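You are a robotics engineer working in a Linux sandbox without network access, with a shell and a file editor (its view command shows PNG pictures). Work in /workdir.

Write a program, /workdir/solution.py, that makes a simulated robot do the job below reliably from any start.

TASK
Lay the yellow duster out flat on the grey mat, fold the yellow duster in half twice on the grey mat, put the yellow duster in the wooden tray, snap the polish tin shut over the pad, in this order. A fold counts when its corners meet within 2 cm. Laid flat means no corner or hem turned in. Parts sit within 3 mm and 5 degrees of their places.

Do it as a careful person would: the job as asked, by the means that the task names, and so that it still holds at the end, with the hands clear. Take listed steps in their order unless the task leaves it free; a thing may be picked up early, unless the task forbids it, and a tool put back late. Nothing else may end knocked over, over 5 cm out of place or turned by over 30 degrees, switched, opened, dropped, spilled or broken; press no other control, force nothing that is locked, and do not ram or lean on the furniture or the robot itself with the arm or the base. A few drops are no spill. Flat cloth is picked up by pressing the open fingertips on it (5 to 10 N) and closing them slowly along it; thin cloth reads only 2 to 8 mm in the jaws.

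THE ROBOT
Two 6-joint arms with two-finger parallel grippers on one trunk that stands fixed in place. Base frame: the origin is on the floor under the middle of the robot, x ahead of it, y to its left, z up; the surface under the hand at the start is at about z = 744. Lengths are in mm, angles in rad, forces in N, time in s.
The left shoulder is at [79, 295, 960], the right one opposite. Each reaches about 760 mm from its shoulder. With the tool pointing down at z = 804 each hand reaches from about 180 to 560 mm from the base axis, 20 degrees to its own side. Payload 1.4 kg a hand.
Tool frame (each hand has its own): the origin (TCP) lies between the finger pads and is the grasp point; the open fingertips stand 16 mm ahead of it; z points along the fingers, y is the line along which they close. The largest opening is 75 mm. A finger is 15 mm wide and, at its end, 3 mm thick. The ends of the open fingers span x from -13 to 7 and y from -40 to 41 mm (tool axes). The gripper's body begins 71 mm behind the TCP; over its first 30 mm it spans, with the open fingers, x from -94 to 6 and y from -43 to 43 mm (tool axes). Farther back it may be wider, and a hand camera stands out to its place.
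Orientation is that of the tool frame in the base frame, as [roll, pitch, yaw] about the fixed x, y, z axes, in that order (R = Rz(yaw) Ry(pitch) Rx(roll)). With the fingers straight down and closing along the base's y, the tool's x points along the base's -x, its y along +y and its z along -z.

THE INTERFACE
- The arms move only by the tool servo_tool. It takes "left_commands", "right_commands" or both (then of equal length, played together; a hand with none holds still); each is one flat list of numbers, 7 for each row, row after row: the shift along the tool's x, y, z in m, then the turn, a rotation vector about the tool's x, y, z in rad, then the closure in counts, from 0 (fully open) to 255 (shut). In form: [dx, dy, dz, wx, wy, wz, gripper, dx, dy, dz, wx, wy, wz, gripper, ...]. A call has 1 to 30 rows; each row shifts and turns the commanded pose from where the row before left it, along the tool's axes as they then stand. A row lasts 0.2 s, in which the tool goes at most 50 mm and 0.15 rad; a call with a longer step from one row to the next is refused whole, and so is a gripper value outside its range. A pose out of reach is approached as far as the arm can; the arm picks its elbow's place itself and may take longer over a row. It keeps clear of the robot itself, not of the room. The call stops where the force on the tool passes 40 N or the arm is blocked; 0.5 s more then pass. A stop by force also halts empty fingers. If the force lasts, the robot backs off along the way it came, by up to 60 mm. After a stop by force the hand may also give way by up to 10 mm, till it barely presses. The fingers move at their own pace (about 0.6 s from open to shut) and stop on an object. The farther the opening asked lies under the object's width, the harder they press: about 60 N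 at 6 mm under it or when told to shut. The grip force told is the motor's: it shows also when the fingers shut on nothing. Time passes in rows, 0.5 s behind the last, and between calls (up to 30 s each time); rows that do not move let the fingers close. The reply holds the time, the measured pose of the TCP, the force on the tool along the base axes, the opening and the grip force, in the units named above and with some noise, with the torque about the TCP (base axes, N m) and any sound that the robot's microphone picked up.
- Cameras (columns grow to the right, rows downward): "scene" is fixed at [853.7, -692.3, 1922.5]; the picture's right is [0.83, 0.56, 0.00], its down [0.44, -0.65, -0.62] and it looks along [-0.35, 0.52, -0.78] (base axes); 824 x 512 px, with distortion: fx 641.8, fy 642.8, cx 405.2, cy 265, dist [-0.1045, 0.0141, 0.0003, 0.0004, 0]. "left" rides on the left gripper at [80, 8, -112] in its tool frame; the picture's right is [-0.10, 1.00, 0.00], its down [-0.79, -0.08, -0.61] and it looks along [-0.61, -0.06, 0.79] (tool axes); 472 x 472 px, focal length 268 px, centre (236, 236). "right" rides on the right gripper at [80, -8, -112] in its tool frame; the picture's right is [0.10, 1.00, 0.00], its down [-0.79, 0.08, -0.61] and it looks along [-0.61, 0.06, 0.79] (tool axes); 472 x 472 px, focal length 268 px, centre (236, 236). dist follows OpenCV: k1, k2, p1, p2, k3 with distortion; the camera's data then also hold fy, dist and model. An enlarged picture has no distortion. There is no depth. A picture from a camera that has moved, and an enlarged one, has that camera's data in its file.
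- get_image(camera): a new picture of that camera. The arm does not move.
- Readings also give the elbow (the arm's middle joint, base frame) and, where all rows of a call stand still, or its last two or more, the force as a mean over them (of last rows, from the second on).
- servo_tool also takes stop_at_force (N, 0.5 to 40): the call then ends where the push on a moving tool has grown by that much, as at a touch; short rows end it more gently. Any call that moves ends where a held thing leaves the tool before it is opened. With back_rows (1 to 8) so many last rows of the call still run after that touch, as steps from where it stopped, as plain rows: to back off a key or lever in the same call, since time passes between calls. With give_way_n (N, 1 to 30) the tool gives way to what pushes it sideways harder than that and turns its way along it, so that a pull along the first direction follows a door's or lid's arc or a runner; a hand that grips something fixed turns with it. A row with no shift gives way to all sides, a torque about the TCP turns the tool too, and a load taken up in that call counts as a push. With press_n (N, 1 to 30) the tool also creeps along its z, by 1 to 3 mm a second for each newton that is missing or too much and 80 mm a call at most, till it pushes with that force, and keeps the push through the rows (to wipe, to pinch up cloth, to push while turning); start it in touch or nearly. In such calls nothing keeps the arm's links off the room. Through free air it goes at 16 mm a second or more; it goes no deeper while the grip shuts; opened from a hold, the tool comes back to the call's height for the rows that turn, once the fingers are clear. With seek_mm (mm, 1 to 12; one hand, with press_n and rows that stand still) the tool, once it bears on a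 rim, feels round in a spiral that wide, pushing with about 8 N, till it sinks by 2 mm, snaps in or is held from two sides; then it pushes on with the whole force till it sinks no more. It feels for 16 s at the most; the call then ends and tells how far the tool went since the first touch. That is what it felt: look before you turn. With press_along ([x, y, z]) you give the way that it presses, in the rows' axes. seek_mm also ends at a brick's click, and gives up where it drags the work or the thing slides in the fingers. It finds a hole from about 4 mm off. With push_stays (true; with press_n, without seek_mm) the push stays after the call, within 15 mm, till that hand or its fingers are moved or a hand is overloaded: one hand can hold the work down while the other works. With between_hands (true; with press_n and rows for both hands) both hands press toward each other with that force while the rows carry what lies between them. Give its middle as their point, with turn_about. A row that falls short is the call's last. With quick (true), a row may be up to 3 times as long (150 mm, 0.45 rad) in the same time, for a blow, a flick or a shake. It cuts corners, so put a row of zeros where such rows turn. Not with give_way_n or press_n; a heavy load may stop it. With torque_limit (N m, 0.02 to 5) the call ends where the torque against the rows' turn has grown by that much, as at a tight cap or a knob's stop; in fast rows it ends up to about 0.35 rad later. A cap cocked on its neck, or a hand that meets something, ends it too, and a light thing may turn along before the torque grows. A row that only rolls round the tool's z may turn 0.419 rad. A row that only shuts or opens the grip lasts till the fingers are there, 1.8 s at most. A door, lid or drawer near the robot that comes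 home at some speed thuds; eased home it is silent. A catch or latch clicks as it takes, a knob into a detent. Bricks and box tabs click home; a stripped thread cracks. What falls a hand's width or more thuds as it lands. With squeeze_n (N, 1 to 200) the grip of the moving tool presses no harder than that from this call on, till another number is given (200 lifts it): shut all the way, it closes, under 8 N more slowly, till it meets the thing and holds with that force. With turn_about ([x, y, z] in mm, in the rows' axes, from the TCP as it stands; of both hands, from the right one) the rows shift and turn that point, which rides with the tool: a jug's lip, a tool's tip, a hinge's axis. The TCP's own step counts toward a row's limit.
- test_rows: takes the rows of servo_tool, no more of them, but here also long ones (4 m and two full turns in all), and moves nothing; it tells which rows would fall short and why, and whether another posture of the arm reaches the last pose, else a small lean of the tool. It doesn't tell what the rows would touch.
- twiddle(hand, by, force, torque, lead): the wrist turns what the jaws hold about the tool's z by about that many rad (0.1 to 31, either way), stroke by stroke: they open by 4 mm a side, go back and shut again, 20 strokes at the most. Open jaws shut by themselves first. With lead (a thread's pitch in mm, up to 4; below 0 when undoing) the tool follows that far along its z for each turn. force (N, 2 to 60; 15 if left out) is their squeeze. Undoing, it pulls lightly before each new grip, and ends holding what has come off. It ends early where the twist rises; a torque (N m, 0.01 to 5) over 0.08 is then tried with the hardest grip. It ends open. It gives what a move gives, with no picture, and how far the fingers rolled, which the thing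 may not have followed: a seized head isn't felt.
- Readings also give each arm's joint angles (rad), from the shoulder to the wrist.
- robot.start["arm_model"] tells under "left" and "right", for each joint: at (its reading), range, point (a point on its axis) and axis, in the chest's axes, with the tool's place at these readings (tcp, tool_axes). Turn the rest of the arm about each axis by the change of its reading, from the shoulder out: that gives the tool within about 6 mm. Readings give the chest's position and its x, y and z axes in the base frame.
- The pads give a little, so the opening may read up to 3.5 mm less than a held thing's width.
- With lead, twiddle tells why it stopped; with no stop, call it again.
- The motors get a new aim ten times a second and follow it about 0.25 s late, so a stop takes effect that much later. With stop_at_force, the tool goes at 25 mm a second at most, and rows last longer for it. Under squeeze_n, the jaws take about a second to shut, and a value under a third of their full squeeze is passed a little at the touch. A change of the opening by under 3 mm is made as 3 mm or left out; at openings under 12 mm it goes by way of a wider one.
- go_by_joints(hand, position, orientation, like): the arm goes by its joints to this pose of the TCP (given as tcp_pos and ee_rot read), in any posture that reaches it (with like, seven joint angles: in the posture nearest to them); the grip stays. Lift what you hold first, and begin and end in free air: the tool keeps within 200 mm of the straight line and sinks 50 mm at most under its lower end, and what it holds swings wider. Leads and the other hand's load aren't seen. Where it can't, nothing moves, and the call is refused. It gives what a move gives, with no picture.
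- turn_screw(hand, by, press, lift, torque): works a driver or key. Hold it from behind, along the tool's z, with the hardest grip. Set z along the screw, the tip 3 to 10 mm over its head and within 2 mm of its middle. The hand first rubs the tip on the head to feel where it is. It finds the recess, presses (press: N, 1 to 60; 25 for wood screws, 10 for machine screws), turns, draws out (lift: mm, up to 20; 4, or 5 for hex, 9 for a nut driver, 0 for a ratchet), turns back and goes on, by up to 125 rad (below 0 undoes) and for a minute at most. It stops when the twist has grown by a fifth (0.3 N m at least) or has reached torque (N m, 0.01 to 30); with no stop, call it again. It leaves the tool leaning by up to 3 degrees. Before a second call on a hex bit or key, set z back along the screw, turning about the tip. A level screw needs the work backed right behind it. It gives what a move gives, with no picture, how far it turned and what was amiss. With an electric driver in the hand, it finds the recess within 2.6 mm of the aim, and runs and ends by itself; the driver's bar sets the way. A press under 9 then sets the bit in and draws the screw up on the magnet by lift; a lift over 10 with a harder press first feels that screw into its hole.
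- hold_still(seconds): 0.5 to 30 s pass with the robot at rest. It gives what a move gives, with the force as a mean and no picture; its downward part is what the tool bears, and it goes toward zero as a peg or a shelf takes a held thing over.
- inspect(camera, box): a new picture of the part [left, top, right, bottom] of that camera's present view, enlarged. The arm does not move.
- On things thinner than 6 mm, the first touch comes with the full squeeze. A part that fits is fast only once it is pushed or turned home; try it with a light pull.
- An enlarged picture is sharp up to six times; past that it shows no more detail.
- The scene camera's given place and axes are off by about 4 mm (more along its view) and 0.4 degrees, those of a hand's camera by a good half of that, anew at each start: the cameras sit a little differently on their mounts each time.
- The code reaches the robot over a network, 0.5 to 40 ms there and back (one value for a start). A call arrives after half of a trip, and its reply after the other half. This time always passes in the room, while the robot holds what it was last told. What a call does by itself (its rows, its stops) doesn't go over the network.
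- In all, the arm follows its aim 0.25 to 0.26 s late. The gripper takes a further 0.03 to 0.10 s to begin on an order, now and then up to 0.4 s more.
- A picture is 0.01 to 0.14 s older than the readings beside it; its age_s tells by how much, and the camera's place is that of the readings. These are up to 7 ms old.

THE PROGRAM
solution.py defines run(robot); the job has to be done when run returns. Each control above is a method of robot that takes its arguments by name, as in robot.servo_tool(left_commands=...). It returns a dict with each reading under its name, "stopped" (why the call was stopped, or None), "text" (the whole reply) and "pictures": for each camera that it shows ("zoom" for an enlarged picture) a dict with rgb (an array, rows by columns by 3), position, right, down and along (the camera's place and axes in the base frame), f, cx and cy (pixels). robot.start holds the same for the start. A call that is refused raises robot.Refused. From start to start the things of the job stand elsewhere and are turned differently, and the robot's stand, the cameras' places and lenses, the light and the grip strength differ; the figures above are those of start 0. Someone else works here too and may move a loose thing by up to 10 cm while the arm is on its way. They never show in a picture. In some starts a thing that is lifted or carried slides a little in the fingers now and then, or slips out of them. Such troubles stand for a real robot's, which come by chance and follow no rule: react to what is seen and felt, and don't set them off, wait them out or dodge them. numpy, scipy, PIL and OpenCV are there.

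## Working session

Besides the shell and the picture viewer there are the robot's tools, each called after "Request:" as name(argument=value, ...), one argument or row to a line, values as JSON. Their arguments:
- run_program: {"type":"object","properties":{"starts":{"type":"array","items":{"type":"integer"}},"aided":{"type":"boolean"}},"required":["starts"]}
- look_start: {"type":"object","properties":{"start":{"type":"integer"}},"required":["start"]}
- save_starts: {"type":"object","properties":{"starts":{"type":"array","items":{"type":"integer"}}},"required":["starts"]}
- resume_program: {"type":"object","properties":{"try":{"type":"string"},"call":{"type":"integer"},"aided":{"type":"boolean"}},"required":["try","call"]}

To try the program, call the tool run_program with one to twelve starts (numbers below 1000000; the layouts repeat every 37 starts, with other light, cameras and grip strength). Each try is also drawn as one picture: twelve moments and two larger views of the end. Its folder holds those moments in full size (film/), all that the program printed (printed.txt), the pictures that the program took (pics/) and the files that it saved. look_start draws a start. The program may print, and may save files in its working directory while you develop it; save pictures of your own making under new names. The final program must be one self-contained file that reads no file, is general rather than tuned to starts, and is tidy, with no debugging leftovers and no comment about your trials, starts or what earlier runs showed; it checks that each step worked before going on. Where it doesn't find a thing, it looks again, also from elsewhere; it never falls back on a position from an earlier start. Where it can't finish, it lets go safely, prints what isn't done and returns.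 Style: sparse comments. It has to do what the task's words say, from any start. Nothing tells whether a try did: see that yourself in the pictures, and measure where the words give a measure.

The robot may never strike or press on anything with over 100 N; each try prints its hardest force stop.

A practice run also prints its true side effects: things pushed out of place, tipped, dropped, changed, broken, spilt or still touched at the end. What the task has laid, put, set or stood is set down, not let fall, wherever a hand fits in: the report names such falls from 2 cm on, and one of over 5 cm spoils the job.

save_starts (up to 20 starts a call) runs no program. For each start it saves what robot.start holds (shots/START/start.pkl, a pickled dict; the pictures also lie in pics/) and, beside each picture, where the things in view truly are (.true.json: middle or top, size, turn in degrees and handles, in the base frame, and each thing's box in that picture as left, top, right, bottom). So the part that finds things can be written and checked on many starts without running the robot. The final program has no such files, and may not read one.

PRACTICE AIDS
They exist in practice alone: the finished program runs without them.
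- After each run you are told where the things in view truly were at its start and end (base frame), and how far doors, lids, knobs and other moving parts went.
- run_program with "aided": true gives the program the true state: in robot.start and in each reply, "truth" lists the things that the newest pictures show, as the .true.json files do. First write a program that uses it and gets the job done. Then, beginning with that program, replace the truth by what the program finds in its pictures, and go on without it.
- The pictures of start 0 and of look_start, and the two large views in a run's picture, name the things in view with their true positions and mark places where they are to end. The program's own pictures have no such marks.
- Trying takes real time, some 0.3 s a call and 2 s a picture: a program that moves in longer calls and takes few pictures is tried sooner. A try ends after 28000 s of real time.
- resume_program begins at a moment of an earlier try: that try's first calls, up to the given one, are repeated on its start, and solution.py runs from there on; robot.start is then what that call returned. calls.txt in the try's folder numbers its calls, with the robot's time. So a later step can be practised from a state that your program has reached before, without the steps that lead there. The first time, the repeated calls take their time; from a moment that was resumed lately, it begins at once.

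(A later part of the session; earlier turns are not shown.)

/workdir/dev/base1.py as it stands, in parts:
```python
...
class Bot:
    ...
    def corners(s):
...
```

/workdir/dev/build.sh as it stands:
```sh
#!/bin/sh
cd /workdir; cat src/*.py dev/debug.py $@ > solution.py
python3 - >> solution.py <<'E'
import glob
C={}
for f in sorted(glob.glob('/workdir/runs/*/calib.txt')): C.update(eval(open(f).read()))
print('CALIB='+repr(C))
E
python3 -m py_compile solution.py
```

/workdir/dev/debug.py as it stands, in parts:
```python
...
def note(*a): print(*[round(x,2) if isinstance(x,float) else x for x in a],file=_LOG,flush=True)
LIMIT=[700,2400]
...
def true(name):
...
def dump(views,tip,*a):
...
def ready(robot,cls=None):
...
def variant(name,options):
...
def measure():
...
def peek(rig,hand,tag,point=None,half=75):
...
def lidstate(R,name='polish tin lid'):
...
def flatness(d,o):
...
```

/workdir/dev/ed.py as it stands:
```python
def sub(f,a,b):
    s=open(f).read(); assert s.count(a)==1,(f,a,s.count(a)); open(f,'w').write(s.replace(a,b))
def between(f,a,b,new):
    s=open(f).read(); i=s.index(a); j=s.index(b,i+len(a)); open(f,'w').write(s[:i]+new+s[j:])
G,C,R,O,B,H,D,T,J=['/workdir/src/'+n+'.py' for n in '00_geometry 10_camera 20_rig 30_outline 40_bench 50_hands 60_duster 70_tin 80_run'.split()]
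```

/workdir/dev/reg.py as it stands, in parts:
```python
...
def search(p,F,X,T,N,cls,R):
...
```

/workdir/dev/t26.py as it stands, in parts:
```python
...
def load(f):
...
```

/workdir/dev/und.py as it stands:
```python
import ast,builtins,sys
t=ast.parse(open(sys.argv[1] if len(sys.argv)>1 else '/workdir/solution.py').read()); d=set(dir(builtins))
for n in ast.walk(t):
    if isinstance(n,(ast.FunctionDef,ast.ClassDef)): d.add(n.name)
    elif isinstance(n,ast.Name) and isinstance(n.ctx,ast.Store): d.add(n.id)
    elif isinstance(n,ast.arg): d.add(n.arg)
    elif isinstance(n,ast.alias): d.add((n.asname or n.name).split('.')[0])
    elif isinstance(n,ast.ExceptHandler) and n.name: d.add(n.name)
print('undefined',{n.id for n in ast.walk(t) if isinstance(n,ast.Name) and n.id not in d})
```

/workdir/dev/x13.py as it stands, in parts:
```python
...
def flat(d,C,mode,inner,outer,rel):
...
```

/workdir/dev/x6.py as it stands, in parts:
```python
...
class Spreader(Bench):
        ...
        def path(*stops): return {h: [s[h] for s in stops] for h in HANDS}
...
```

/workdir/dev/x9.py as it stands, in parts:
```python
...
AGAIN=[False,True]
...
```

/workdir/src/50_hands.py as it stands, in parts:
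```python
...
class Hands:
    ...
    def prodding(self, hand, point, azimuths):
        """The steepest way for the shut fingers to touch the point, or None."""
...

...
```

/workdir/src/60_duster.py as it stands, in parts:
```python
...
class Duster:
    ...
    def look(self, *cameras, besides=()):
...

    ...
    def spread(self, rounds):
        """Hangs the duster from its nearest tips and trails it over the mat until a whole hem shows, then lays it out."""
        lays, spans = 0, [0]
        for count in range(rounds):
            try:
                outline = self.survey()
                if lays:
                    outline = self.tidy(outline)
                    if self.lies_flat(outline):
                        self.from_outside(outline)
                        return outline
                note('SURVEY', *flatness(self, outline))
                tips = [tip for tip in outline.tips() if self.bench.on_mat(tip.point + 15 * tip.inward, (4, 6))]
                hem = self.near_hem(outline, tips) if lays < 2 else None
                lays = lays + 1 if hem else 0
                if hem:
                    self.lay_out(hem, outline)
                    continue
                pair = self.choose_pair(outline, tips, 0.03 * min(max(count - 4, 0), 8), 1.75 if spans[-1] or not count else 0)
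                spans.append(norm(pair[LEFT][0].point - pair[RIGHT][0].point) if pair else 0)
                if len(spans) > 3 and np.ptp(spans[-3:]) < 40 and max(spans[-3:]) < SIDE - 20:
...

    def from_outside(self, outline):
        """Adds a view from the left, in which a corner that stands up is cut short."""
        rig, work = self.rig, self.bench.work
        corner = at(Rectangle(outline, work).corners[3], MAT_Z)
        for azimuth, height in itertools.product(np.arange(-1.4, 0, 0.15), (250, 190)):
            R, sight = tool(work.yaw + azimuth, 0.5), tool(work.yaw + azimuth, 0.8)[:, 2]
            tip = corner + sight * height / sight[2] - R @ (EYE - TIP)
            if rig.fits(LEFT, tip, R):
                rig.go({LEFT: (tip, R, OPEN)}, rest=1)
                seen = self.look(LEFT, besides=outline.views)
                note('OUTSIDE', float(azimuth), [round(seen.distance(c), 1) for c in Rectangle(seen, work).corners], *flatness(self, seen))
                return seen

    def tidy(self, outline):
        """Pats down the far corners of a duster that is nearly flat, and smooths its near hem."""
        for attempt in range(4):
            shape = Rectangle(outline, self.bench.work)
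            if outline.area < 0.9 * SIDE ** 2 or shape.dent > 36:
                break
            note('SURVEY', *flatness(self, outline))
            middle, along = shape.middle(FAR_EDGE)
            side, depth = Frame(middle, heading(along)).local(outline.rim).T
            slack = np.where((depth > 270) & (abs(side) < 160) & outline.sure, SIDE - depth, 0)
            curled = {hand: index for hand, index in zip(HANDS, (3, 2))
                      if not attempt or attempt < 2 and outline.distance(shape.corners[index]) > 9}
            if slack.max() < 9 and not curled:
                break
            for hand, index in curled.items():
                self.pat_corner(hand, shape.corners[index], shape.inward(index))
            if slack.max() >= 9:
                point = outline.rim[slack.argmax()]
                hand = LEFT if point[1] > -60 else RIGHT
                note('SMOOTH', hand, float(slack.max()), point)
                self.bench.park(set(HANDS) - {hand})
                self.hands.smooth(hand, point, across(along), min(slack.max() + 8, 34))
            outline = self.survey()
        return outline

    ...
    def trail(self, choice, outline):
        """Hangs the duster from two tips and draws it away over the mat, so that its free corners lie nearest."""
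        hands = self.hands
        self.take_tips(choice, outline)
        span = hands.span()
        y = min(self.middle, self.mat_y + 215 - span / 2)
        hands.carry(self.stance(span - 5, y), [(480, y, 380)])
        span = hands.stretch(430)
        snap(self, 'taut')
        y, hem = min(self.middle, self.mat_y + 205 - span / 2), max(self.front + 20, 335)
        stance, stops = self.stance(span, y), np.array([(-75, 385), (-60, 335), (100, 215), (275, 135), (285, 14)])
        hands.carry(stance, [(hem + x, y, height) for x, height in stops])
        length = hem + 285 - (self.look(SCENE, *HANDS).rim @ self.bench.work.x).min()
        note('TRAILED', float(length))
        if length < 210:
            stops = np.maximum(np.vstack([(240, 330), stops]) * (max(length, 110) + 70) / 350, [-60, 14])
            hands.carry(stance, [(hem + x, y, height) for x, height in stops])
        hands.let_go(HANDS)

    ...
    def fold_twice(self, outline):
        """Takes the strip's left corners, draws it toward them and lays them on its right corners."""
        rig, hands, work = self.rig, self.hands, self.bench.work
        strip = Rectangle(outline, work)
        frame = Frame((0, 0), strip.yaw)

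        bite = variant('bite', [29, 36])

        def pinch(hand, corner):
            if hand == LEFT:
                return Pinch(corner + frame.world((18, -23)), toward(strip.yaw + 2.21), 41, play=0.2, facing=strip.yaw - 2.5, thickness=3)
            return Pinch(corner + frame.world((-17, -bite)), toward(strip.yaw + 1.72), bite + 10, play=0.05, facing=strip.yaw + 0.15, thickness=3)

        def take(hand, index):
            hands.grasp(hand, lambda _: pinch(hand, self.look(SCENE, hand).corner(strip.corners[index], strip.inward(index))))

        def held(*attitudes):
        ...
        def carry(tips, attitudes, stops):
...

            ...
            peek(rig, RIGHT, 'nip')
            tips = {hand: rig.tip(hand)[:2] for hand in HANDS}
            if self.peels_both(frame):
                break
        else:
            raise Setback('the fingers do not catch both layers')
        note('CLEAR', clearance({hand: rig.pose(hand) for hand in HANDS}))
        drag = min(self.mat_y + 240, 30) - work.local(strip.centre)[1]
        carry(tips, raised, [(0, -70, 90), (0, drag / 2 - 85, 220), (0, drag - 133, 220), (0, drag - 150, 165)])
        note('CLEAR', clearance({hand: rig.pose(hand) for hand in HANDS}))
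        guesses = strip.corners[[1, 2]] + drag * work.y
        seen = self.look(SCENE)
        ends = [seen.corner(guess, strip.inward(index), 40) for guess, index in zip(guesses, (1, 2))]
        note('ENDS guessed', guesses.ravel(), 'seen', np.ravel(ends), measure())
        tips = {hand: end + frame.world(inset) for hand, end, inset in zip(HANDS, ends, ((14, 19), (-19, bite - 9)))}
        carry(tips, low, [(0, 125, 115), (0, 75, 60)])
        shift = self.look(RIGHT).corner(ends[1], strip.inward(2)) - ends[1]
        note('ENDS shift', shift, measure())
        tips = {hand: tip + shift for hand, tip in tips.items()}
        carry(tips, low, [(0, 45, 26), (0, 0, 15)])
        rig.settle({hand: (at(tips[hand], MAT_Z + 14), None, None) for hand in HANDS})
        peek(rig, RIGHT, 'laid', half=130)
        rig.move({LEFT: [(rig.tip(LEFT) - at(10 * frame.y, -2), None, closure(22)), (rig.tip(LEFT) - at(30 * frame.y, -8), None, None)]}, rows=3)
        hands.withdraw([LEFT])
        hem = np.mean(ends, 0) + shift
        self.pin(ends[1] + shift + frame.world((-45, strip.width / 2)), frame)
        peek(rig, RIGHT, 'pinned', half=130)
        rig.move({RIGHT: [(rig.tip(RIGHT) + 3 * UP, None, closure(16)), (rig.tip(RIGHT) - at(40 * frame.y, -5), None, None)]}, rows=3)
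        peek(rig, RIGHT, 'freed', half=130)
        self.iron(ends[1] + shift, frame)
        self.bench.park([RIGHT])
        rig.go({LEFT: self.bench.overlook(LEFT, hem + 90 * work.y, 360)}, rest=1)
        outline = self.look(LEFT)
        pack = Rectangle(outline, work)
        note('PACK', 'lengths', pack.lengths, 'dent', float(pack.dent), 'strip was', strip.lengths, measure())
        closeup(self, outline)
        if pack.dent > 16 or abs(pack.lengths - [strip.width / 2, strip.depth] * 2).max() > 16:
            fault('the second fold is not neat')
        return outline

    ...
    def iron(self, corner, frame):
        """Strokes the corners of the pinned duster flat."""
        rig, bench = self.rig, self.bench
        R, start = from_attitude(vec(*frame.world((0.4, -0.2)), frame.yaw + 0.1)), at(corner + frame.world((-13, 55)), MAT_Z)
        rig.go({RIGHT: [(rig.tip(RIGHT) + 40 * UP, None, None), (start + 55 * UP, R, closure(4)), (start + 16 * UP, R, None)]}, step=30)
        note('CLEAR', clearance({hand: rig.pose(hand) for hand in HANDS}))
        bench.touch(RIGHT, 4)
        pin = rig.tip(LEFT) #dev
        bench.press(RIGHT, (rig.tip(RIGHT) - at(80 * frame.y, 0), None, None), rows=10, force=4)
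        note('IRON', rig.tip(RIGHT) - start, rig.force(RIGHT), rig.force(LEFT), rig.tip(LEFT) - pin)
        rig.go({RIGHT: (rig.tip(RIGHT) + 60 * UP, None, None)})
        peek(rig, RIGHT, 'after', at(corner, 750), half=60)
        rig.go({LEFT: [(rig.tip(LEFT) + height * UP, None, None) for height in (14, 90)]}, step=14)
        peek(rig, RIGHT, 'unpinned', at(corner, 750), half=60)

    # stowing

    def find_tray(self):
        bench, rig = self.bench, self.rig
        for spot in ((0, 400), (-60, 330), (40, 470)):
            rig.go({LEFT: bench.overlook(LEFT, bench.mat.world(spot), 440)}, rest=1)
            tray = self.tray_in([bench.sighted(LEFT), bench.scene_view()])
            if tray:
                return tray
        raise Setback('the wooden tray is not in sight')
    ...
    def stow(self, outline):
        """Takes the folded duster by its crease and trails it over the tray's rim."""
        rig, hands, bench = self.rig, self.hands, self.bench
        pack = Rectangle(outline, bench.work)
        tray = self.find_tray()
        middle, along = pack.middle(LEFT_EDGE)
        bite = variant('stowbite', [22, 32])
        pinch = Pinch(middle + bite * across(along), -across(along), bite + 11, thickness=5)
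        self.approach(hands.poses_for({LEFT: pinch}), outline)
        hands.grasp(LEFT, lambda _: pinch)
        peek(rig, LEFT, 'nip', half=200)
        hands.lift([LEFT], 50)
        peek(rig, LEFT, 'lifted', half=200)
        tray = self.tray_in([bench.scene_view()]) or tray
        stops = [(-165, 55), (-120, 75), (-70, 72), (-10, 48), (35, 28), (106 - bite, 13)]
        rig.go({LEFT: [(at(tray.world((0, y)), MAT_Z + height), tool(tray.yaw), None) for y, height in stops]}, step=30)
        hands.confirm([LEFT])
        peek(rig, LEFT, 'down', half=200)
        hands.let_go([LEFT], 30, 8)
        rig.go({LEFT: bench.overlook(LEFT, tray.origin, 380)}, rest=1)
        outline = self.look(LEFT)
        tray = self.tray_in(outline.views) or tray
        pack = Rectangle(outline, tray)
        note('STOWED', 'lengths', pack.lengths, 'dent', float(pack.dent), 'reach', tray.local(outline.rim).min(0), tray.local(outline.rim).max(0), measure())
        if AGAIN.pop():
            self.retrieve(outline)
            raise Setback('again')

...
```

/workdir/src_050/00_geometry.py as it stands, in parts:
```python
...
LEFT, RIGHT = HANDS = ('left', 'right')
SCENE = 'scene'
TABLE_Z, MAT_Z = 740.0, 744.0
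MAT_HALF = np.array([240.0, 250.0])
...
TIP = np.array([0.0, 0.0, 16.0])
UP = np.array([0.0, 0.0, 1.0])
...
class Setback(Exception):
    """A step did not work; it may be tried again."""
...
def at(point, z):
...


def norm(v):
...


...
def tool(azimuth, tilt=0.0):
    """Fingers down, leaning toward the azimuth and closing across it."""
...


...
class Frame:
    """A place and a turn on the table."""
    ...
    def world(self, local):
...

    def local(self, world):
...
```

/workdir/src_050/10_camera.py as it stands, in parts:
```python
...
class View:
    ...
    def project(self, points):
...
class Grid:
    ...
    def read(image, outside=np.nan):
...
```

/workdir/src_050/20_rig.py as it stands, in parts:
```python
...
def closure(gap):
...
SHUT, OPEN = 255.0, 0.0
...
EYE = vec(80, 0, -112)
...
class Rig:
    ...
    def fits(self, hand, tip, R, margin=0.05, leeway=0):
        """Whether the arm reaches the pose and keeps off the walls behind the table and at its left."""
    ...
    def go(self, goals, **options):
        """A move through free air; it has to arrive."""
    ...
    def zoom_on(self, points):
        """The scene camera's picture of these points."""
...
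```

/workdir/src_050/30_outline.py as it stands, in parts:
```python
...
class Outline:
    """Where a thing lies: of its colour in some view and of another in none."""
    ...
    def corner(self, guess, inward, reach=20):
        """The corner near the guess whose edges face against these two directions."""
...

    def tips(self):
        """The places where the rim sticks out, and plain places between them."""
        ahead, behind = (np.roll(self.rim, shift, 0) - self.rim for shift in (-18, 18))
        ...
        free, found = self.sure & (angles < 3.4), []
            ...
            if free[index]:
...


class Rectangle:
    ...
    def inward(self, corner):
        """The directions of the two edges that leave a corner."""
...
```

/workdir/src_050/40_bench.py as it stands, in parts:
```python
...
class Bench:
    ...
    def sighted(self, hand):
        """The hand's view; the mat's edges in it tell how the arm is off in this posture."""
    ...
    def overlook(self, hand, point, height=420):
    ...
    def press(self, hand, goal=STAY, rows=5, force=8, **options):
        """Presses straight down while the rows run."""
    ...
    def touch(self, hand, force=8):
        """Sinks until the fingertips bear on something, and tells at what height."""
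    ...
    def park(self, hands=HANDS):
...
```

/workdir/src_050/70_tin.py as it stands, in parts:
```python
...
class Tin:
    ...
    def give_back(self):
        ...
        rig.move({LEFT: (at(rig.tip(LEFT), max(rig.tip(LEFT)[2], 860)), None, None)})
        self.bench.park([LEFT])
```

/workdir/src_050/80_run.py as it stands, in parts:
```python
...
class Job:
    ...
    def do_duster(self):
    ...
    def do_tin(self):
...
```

```bash
cd /workdir; cp -r src src_051; cat > /tmp/e.py <<'E'
import sys; sys.path.insert(0,'dev')
from ed import *
# re-trail when off the mat
sub(D,"""        length = hem + 285 - (self.look(SCENE, *HANDS).rim @ self.bench.work.x).min()
        note('TRAILED', float(length))
        if length < 210:
            stops = np.maximum(np.vstack([(240, 330), stops]) * (max(length, 110) + 70) / 350, [-60, 14])
            hands.carry(stance, [(hem + x, y, height) for x, height in stops])
""","""        ahead, aside = self.bench.work.local(self.look(SCENE, *HANDS).rim).T
        length, over = hem + 285 - ahead.min(), aside[ahead < ahead.min() + 120].max() - self.mat_y - MAT_HALF[1]
        note('TRAILED', float(length), float(over))
        if length < 210 or over > 0:
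            stops = np.maximum(np.vstack([(240, 330), stops]) * np.clip(length + 70, 180, 350) / 350, [-60, 14])
            hands.carry(stance, [(hem + x, y - np.clip(over + 30, 0, 100), height) for x, height in stops])
""")
sub(D,"""                        self.from_outside(outline)
""","")
between(D,"    def from_outside(","    def tidy(","")
sub(D,"""        bite = variant('bite', [29, 36])

""","""        bite = 29
        layers(self.flat)

""")
sub(D,"""        note('SURVEY', *flatness(self, outline))
        sides = {""","""        note('FLAT', *flatness(self, outline))
        self.flat = true('yellow duster') #dev
        sides = {""")
between(D,"        guesses = strip.corners[[1, 2]] + drag * work.y","        carry(tips, low, [(0, 125","""        ends, frame = self.look(SCENE).right_end(strip.yaw, strip.depth)
        note('ENDS guessed', (strip.corners[[1, 2]] + drag * work.y).ravel(), 'seen', np.ravel(ends), 57.3 * (frame.yaw - strip.yaw), measure())
        tips = {hand: end + frame.world(inset) for hand, end, inset in zip(HANDS, ends, ((14, 24), (-23, bite - 1)))}
""")
sub(D,"corner(ends[1], strip.inward(2)) - ends[1]","corner(ends[1], np.array([-frame.x, frame.y])) - ends[1]")
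sub(D,"""        peek(rig, RIGHT, 'pinned', half=130)
""","")
sub(D,"""        peek(rig, RIGHT, 'freed', half=130)
""","")
sub(D,"""        peek(rig, RIGHT, 'after', at(corner, 750), half=60)
""","")
sub(D,"""        peek(rig, RIGHT, 'unpinned', at(corner, 750), half=60)
""","")
sub(D,"""        self.bench.park([RIGHT])
        rig.go({LEFT: self.bench.overlook(LEFT, hem + 90 * work.y, 360)}, rest=1)
""","""        self.bench.park([LEFT])
        self.trim(RIGHT, Frame(ends[1] + shift, frame.yaw))
        self.bench.park([RIGHT])
        rig.go({LEFT: self.bench.overlook(LEFT, hem + 90 * work.y, 360)}, rest=1)
""")
sub(D,"""    # stowing
""","""    def glimpse(self, hand, corner):
        \"\"\"A close view of a corner, from as far outside its edges as the arm allows.\"\"\"
        rig, target = self.rig, at(corner.origin, MAT_Z + 6)
        for azimuth, aside, tilt in itertools.product(np.arange(2.1, -0.5, -0.15), (0, 0.35, 0.7), (0.4, 0.25, 0.55)):
            R, sight = tool(corner.yaw + azimuth - aside, tilt), tool(corner.yaw + azimuth, 0.62)[:, 2]
            tip = target + sight * 190 / sight[2] - R @ (EYE - TIP)
            if rig.fits(hand, tip, R):
                break
        else:
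            raise Setback('the arm cannot look there')
        rig.go({hand: [(at(rig.tip(hand), max(rig.tip(hand)[2], tip[2])), None, None), (tip, R, OPEN)]}, rest=1)
        view = self.bench.sighted(hand)
        around = [at(corner.world(spot), MAT_Z + 6) for spot in itertools.product((-85, 35), (-35, 85))]
        pixels = np.clip(view.project(around), 0, view.rgb.shape[0])
        note('GLIMPSE', hand, float(azimuth), aside, tilt)
        return [view, rig.look(hand, [*pixels.min(0), *pixels.max(0)]), rig.zoom_on(around)]

    def trim(self, hand, corner):
        rig, bench = self.rig, self.bench
        for attempt in range(3):
            views = self.glimpse(hand, corner)
            keeps(self, hand, views, corner)
            L = layers()
            off = corner.local(L[3]) - corner.local(L[:2].mean(0))
            note('TRIM', hand, attempt, *(L[1:] - L[0]).round().astype(int).tolist(), measure())
            if attempt == 2 or norm(off) < 5 or off[1] < 0 and norm(off) < 10:
                break
            start = L[3, :2] + corner.world((-40, 35)) - corner.origin
            R = self.hands.prodding(hand, start, (corner.yaw, corner.yaw + 1, corner.yaw - 1))
            rig.go({hand: [(at(start, MAT_Z + height), R, closure(4)) for height in (80, 30)]}, step=30)
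            force = variant('nudge', [2, 5])
            bench.touch(hand, force)
            first = rig.tip(hand)
            goal = first - at(corner.world(off) - corner.origin, 0)
            for _ in range(3):
                bench.press(hand, (at(goal, rig.tip(hand)[2]), None, None), rows=4, force=force)
                note('   nudge', off, rig.tip(hand) - first, rig.force(hand))
                if norm((rig.tip(hand) - goal)[:2]) < 2.5:
                    break
            rig.go({hand: [(rig.tip(hand) + height * UP, None, None) for height in (14, 70)]}, step=20)

    # stowing
""")
sub(D,"""        peek(rig, LEFT, 'nip', half=200)
""","")
sub(D,"""        peek(rig, LEFT, 'lifted', half=200)
""","")
sub(D,"""        peek(rig, LEFT, 'down', half=200)
""","")
sub(D,"""        if AGAIN.pop():
""","""        self.trim(LEFT, Frame(pack.corners[2], pack.yaw))
        if AGAIN.pop():
""")
sub(O,"""    def tips(self):
""","""    def right_end(self, yaw, depth):
        \"\"\"The near and far corner at the right end of a strip that lies about square with the yaw, and its frame.\"\"\"
        best = (-1, None, None)
        for frame in (Frame((0, 0), yaw + swing) for swing in np.arange(-0.36, 0.37, 0.02)):
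            x, y = frame.local(self.rim[self.sure]).T
            x, y = x[y < y.min() + 100], y[y < y.min() + 100]
            end = np.median(y[y < y.min() + 12])
            near, far = np.percentile(x, (8, 92))
            near, far = (near, near + depth) if near < np.median(x) - depth / 2 and far - near < depth - 15 else (far - depth, far)
            support = (np.minimum.reduce([abs(x - near), abs(x - far), abs(y - end)]) < 3).sum()
            if support > best[0]:
                best = (support, frame, frame.world([(near, end), (far, end)]))
        _, frame, guesses = best
        return [self.corner(guess, np.array([way * frame.x, frame.y])) for guess, way in zip(guesses, (1, -1))], frame

    def tips(self):
""")
E
python3 /tmp/e.py; cat >> dev/debug.py <<'E'
def layers(flat=None):
    if flat:
        F=np.array(flat['own_corners']); m=F[:,:2].mean(0); _S['order']=[int(np.argmax((F[:,:2]-m)@q)) for q in ([-1,-1],[1,-1],[1,1],[-1,1])]
    d=true('yellow duster')
    return np.array(d['own_corners'])[_S['order']] if d and 'order' in _S else None
def keeps(t,hand,views,corner):
    _S['img']+=1
    _p.dump(dict(hand=hand,L=layers(),corner=(corner.origin,corner.yaw),views=[dict(rgb=v.rgb,position=v.position,axes=v.axes,focal=v.focal,centre=v.centre,dist=v.dist,hidden=v.hidden) for v in views]),open(f"g{_S['img']:02d}.pkl",'wb'))
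E
cat dev/lib.py; cat > dev/t30.py <<'E'
exec(open('dev/lib.py').read())
import pickle,re,glob
for d in sorted(glob.glob('runs/05[01]_start*')):
    L=open(d+'/log.txt').read().split('\n')
    for i,l in enumerate(L):
        if l.startswith('ENDS guessed'):
            v=[x for x in L[:i] if x.startswith('VIEW')][-1].split()[1]
            o=pickle.load(open(f'{d}/o{int(v):02d}.pkl','rb')); O=Outline.__new__(Outline); O.rim,O.sure=o['rim'],o['sure']
            ends,fr=O.right_end(o['mat'][1],174); C=np.array(o['truth']['own_corners']); C=C[np.argsort(C[:,2])[:2]]
            print(d[5:],np.round(ends).tolist(),round(57.3*(fr.yaw-o['mat'][1])),(C[:,:2]-ends[1]).round().tolist(),re.search(r'seen (\[.*?\])',l).group(1))
E
python3 dev/t30.py
```

```text
import glob,pickle,json,time,sys,os
for _f in sorted(glob.glob('/workdir/src/*.py')): exec(compile(open(_f).read(),_f,'exec'))
np.set_printoptions(linewidth=200,suppress=True,precision=1)
def truth(s): return {x['name']+('_t' if 'top' in x else ''):x for x in json.load(open(f'/workdir/shots/{s}/pics/000_scene.true.json'))['things']}
def shot(s): return pickle.load(open(f'/workdir/shots/{s}/start.pkl','rb'))
050_start0 [[347.0, -157.0], [521.0, -160.0]] -1 [[-5.0, 2.0], [-6.0, 7.0]] [ 346.5 -156.9  520.8 -160.5]
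050_start10 [[325.0, -190.0], [501.0, -180.0]] 2 [[-1.0, -1.0], [-1.0, 2.0]] [ 323.8 -189.2  499.3 -181.1]
050_start19 [[397.0, -177.0], [568.0, -167.0]] 3 [[-10.0, 8.0], [-5.0, 11.0]] [ 395.3 -174.9  566.4 -169. ]
050_start2 [[362.0, -181.0], [539.0, -153.0]] 9 [[-12.0, -0.0], [-4.0, 2.0]] [ 357.  -177.9  534.9 -157.3]
050_start22 [[292.0, -181.0], [470.0, -186.0]] -2 [[-190.0, 242.0], [-8.0, 5.0]] [ 293.5 -182.5  471.5 -184.3]
050_start29 [[323.0, -187.0], [502.0, -187.0]] -1 [[-0.0, -5.0], [-180.0, 219.0]] [ 325.3 -146.   502.6 -186.7]
050_start4 [[373.0, -176.0], [549.0, -161.0]] 5 [[-9.0, -3.0], [-10.0, -4.0]] [ 370.8 -174.7  546.3 -164.9]
050_start5 [[322.0, -179.0], [498.0, -169.0]] 2 [[-5.0, 2.0], [-4.0, -8.0]] [ 320.9 -177.8  496.3 -171.8]
050_start9 [[334.0, -173.0], [511.0, -163.0]] 3 [[-7.0, 1.0], [-2.0, 1.0]] [ 330.8 -146.7  508.8 -165.2]
051_start0 [[347.0, -156.0], [524.0, -144.0]] 3 [[-5.0, 13.0], [-10.0, 2.0]] [ 344.5 -153.4  521.8 -146.8]
051_start1 [[424.0, -188.0], [599.0, -163.0]] 8 [[-3.0, 16.0], [5.0, -0.0]] [ 416.6 -167.9  547.9 -175.4]
051_start16 [[410.0, -167.0], [589.0, -149.0]] 5 [[-2.0, -0.0], [0.0, -1.0]] [ 407.4 -164.5  587.2 -151.9]
051_start2 [[371.0, -154.0], [550.0, -129.0]] 8 [[-8.0, 0.0], [-2.0, 6.0]] [ 367.  -150.7  546.4 -133.4]
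051_start29 [[346.0, -153.0], [523.0, -140.0]] 3 [[3.0, -7.0], [3.0, -0.0]] [ 343.1 -149.5  520.8 -142.1]
051_start4 [[379.0, -170.0], [553.0, -149.0]] 7 [[-10.0, -4.0], [-10.0, -2.0]] [ 374.2 -167.   550.1 -153.3]
051_start5 [[350.0, -153.0], [526.0, -128.0]] 9 [[-6.0, -7.0], [-4.0, -5.0]] [ 345.  -148.5  478.8 -139.8]
051_start9 [[367.0, -159.0], [546.0, -149.0]] 3 [[-4.0, 12.0], [-14.0, 1.0]] [ 313.  -148.9  486.7 -154. ]
```

```bash
cd /workdir; cat > /tmp/e.py <<'E'
import sys; sys.path.insert(0,'dev')
from ed import *
sub(D,"""        carry(tips, raised, [(0, -70, 90),""","""        tips[LEFT] = tips[LEFT] + 10 * frame.y
        carry(tips, raised, [(0, -70, 90),""")
sub(D,"bite = variant('stowbite', [22, 32])","bite = 22")
E
python3 /tmp/e.py; cat > dev/x9.py <<'E'
ROUNDS,TIMES=14,1
AGAIN=[False]
def main(robot):
    LIMIT[:]=[1100,1500]
    j=Job.__new__(Job); j.bench=ready(robot); j.done=0
    try: j.do_duster()
    except Setback as e: note('GAVE UP',e); j.bench.park()
    j.do_tin(); j.bench.park(); note('TIN',lidstate(np.eye(3)))
E
sh dev/build.sh dev/x9.py; python3 dev/und.py; cat src/70_tin.py
```

```text
undefined set()
# ---------------------------------------------------------------- the polish tin

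class Round:
    """An upright round thing; its colour shows on its top and as far as the skirt reaches down from it."""

    def __init__(self, name, radius, height, colour, skirt=0):
        self.name, self.radius, self.height, self.colour, self.skirt = name, radius, height, colour, skirt

    def match(self, view, guess, top, reach, cell, band):
        """The place within reach of the guess where the thing's outline shows best, and how well (at most 1)."""
        eye = view.position
        shrink = (eye[2] - top) / (eye[2] - top + self.skirt)
        foot = (eye[:2] - guess) * (1 - shrink)
        small = Grid(Frame((0, 0), 0), cell * np.ceil((self.radius + norm(foot) + band) / cell), cell)
        beyond = np.min([np.linalg.norm(small.points - share * foot, axis=2) - self.radius * (1 + share * (shrink - 1))
                         for share in np.linspace(0, 1, 7)], axis=0)
        kernel = (np.clip(-beyond / cell, -0.5, 0.5) * (abs(beyond) < band)).astype(np.float32)
        kernel /= 2 * np.where(kernel > 0, kernel[kernel > 0].sum(), -kernel[kernel < 0].sum())
        grid = Grid(Frame(guess, 0), reach + small.ticks[-1], cell)
        signs = np.where(view.hidden & ~self.colour(view), 0, 2.0 * self.colour(view) - 1)
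        score = cv2.matchTemplate(np.nan_to_num(view.sample(signs, grid.level(top))), kernel, cv2.TM_CCORR)
        _, best, _, cells = cv2.minMaxLoc(score)
        return grid.place(np.add(cells, len(kernel) // 2)), best

    def locate(self, view, guess, foot=TABLE_Z, reach=120):
        """The thing's centre, and how well it shows there."""
        top = foot + self.height
        centre, _ = self.match(view, guess, top, reach, 2, 14)
        centre, _ = self.match(view, centre, top, 10, 1, 8)
        note('  locate', self.name, *self.match(view, centre, top, 4, 0.25, 5))
        return self.match(view, centre, top, 4, 0.25, 5)


POLISH_LEVEL, SHUT_LEVEL = 26, 35
PAD = Round('pad', 18.3, 17, View.cream, 4)
PAD_IN_TIN = Round('pad', 18.3, POLISH_LEVEL + 17, View.cream, 4)
HELD_PAD = Round('pad', 17.5, 17, lambda view: view.cream(-0.35), 15)
LID = Round('lid', 27.8, 13, View.crimson, 13)
TIN = Round('tin', 24.6, 46, View.inside_tin)


class Tin:
    """Putting the pad into the tin and the lid on it, with the left hand."""

    def __init__(self, bench):
        self.bench, self.rig = bench, bench.rig
        self.sag, self.taken_from, self.holds_tried = 0.0, None, []

    def find(self, *things):
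        """Where these things stand."""
        bench, rig = self.bench, self.rig
        best = {thing: (None, 0.28) for thing in things}
        for spot, height in (((-170, 410), 420), ((-90, 480), 380), ((-150, 250), 380), ((60, 450), 440), ((0, 100), 440)):
            rig.go({LEFT: bench.overlook(LEFT, bench.mat.world(spot), height)}, rest=1)
            view = rig.look(LEFT)
            keep(self, 'over', view)
            for thing in things:
                best[thing] = max(best[thing], thing.locate(view, bench.mat.world(spot), reach=260), key=lambda found: found[1])
            if all(score > 0.55 for _, score in best.values()):
                break
        for thing, (place, _) in best.items():
            if place is None:
                raise Setback(f'the {thing.name} is not in sight')
        return [place for place, _ in best.values()]

    def orientation(self, place, goal, opening):
        """A hold that suits both places and leaves the fingers the most room beside the first."""
        rig = self.rig
        view = rig.look(LEFT)
        taken = ~(view.green() | view.grey())

        def crowding(azimuth):
            spots = [at(Frame(place, azimuth).world((ahead, side * (opening / 2 + out))), TABLE_Z + 14)
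                     for ahead in (-8, 3, 14) for side in (-1, 1) for out in (0, 5, 10, 20)]
            return np.nanmean(np.r_[view.sample(taken, np.array([spots]))[0], 0])

        def repeats(azimuth):
            return sum(norm(place - spot) < 15 and abs(azimuth - old) < 0.35 for spot, old in self.holds_tried)

        costs = {azimuth: 8 * crowding(azimuth) + 0.4 * abs(azimuth - bearing(LEFT, place)) + repeats(azimuth)
                 for azimuth in np.arange(-1.9, 1.9, 0.1)}
        options = itertools.product(costs, np.arange(-0.4, 0.75, 0.1), (0, 10))
        for azimuth, tilt, leeway in sorted(options, key=lambda o: costs[o[0]] + 4 * abs(o[1]) + o[2]):
            R = tool(azimuth, tilt)
            if all(rig.fits(LEFT, tip, R, leeway=leeway) for point in (place, goal)
                   for tip in (at(point, TABLE_Z), at(point, TABLE_Z + 85), self.beside(point, TABLE_Z + 108, R))):
                note('orientation', azimuth, tilt, leeway)
                self.holds_tried.append((place, azimuth))
                return R
        raise Setback('the tin or its parts are out of reach')

    def beside(self, place, z, R):
        """Where the fingertips, and what they hold, do not hide the place from the hand's camera."""
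        return at(place + unit(-R[:2, 0]) * max(45 + 100 * R[2, 0], 0), z)

    def close_look(self, thing, place, R, foot=TABLE_Z):
        """Hovers beside the thing until it is seen to stay where it is."""
        rig = self.rig
        for _ in range(4):
            over = self.beside(place, max(foot + thing.height + 62, TABLE_Z + 85), R)
            if not rig.fits(LEFT, over, R, 0, 14):
                break
            rig.go({LEFT: (over, R, None)}, rest=1)
            view = rig.look(LEFT)
            keep(self, thing.name, view)
            before, (place, score) = place, thing.locate(view, place, foot)
            if score < 0.45:
                break
            if norm(place - before) < 15:
                return place, view
        raise Setback(f'the {thing.name} is not where it was')

    def pick(self, thing, place, R, opening, rise, squeeze):
        """Takes a thing from the table; tells where its foot's middle lies from the fingertips."""
        rig = self.rig
        rig.move({LEFT: (None, None, closure(opening))})
        place, _ = self.close_look(thing, place, R)
        rig.go({LEFT: [(at(place, TABLE_Z + 60), R, None), (at(place, TABLE_Z + 26), R, None)]}, step=30)
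        rig.settle({LEFT: (at(place, TABLE_Z + 8), R, None)}, 1)
        table = self.bench.touch(LEFT)
        note('touch', thing.name, rig.tip(LEFT), rig.force(LEFT), place)
        if table > TABLE_Z + 7:
            raise Setback(f'the fingers do not get round the {thing.name}')
        rig.settle({LEFT: (at(place, table + rise), R, None)}, 1)
        rig.move({LEFT: (None, None, SHUT)}, rows=2, squeeze_n=squeeze)
        self.sag, self.taken_from = table - TABLE_Z, rig.pose(LEFT)
        self.confirm(thing)
        note('held', thing.name, rig.gap(LEFT), at(place, table) - rig.tip(LEFT))
        return at(place, table) - rig.tip(LEFT)

    def confirm(self, thing):
        if not -14 < self.rig.gap(LEFT) - 2 * thing.radius < 6:
            raise Setback(f'the {thing.name} is not in the fingers')

    def in_hand(self, thing, offset, view):
        """How far the held thing is seen from the offset at which it was taken, in the tool's axes."""
        tip, R = self.rig.pose(LEFT)
        centre, score = thing.locate(view, (tip + offset)[:2], (tip + offset)[2], 24)
        return at(centre - (tip + offset)[:2], 0) @ R * (score > 0.25)

    def bring_over(self, thing, offset, tin, R, level):
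        """Brings the held thing's foot over the tin, to this level."""
        for height in (TIN.height + 18, level):
            self.rig.settle({LEFT: (at(tin, TABLE_Z + self.sag + height) - offset, R, None)}, 0.7)
        self.confirm(thing)

    def release(self, gap):
        rig = self.rig
        rig.move({LEFT: (None, None, closure(gap))}, rows=2)
        rig.go({LEFT: (rig.tip(LEFT) + 50 * UP, None, None)}, step=22)
        self.taken_from = None

    def put_pad(self):
        """Lets the pad go in the tin's mouth, which is too narrow for the fingers to open in."""
        rig = self.rig
        pad, tin = self.find(PAD, TIN)
        R = self.orientation(pad, tin, 58)
        if norm(pad - tin) > 30:
            offset = self.pick(PAD, pad, R, 58, 8, 10)
            rig.go({LEFT: (at(rig.tip(LEFT), TABLE_Z + 85), R, None)}, step=30)
            tin, view = self.close_look(TIN, tin, R)
            self.confirm(PAD)
            offset += at(R @ (self.in_hand(HELD_PAD, offset, view) / 2 - [1.3, 0, 0]), 0)
            self.bring_over(PAD, offset, tin, R, TIN.height + 2.5 + offset[2])
            note('PAD down', rig.tip(LEFT), rig.force(LEFT), lidstate(R, 'round pad'))
            under, score = TIN.locate(rig.look(LEFT), tin, reach=20)
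            if score < 0.25 or norm(under - tin) > 9:
                raise Setback('the tin is not under the pad')
            self.release(50)
        tin, view = self.close_look(TIN, tin, R)
        pad, score = PAD_IN_TIN.locate(view, tin, reach=30)
        note('PAD in', lidstate(R, 'round pad'), score)
        if score < 0.5 or norm(pad - tin) > 10:
            raise Setback('the pad does not lie in the tin')

    def put_lid(self):
        rig = self.rig
        lid, tin = self.find(LID, PAD_IN_TIN)
        R = self.orientation(lid, tin, FULL_GAP)
        offset = self.pick(LID, lid, R, FULL_GAP, 2, 200)
        seen = self.in_hand(LID, offset, rig.look(LEFT))
        rig.go({LEFT: (at(rig.tip(LEFT), TABLE_Z + 85), R, None)}, step=30)
        tin, view = self.close_look(TIN, tin, R)
        self.confirm(LID)
        note('in hand', seen, self.in_hand(LID, offset, view))
        if norm(self.in_hand(LID, offset, view) - seen) > 3.5:
            raise Setback('the lid has slid in the fingers')
        offset += at(R @ [0.6, seen[1] / 2, 0], 0)
        self.bring_over(LID, offset, tin, R, TIN.height + 5)
        note('LID over', rig.tip(LEFT), lidstate(R))
        for force in (6, 13, 20):
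            self.bench.press(LEFT, rows=7, force=force)
            level = rig.tip(LEFT)[2] + offset[2] - self.sag - TABLE_Z
            note('LID', force, 'level', float(level), rig.force(LEFT), lidstate(R))
            if level < SHUT_LEVEL + 3:
                break
        if not SHUT_LEVEL - 8 < level < SHUT_LEVEL + 6:
            raise Setback('the lid does not go onto the tin')
        self.release(FULL_GAP)
        self.press_home(tin, R)

    def press_home(self, tin, R):
        """Presses on the lid's middle; its height tells whether it is home."""
        rig = self.rig
        lid, _ = self.close_look(LID, tin, R, TABLE_Z + SHUT_LEVEL)
        top = TABLE_Z + self.sag + SHUT_LEVEL + LID.height
        rig.go({LEFT: (at(lid, top + 40), R, closure(24))}, step=30)
        rig.settle({LEFT: (at(lid, top + 12), R, None)}, 1)
        self.bench.touch(LEFT)
        self.bench.press(LEFT, rows=8, force=30)
        proud = rig.tip(LEFT)[2] - top
        note('LID pressed', float(proud), rig.force(LEFT), lidstate(R))
        rig.go({LEFT: (at(lid, top + 70), R, None)}, step=25)
        if not -11 < proud < -0.5:
            raise Setback('the lid does not sit on the tin')

    def give_back(self):
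        """Sets down whatever is still held where it was taken from."""
        rig = self.rig
        if self.taken_from and rig.gap(LEFT) > 15:
            tip, R = self.taken_from
            high = max(rig.tip(LEFT)[2], TABLE_Z + 85 * (norm((tip - rig.tip(LEFT))[:2]) > 10))
            rig.go({LEFT: [(at(rig.tip(LEFT), high), None, None), (at(tip, high), R, None), (tip + 14 * UP, R, None)]}, step=30)
            self.bench.touch(LEFT, 5)
            self.release(min(rig.gap(LEFT) + 24, FULL_GAP))
        self.taken_from = None
        rig.move({LEFT: (at(rig.tip(LEFT), max(rig.tip(LEFT)[2], 860)), None, None)})
        self.bench.park([LEFT])
```

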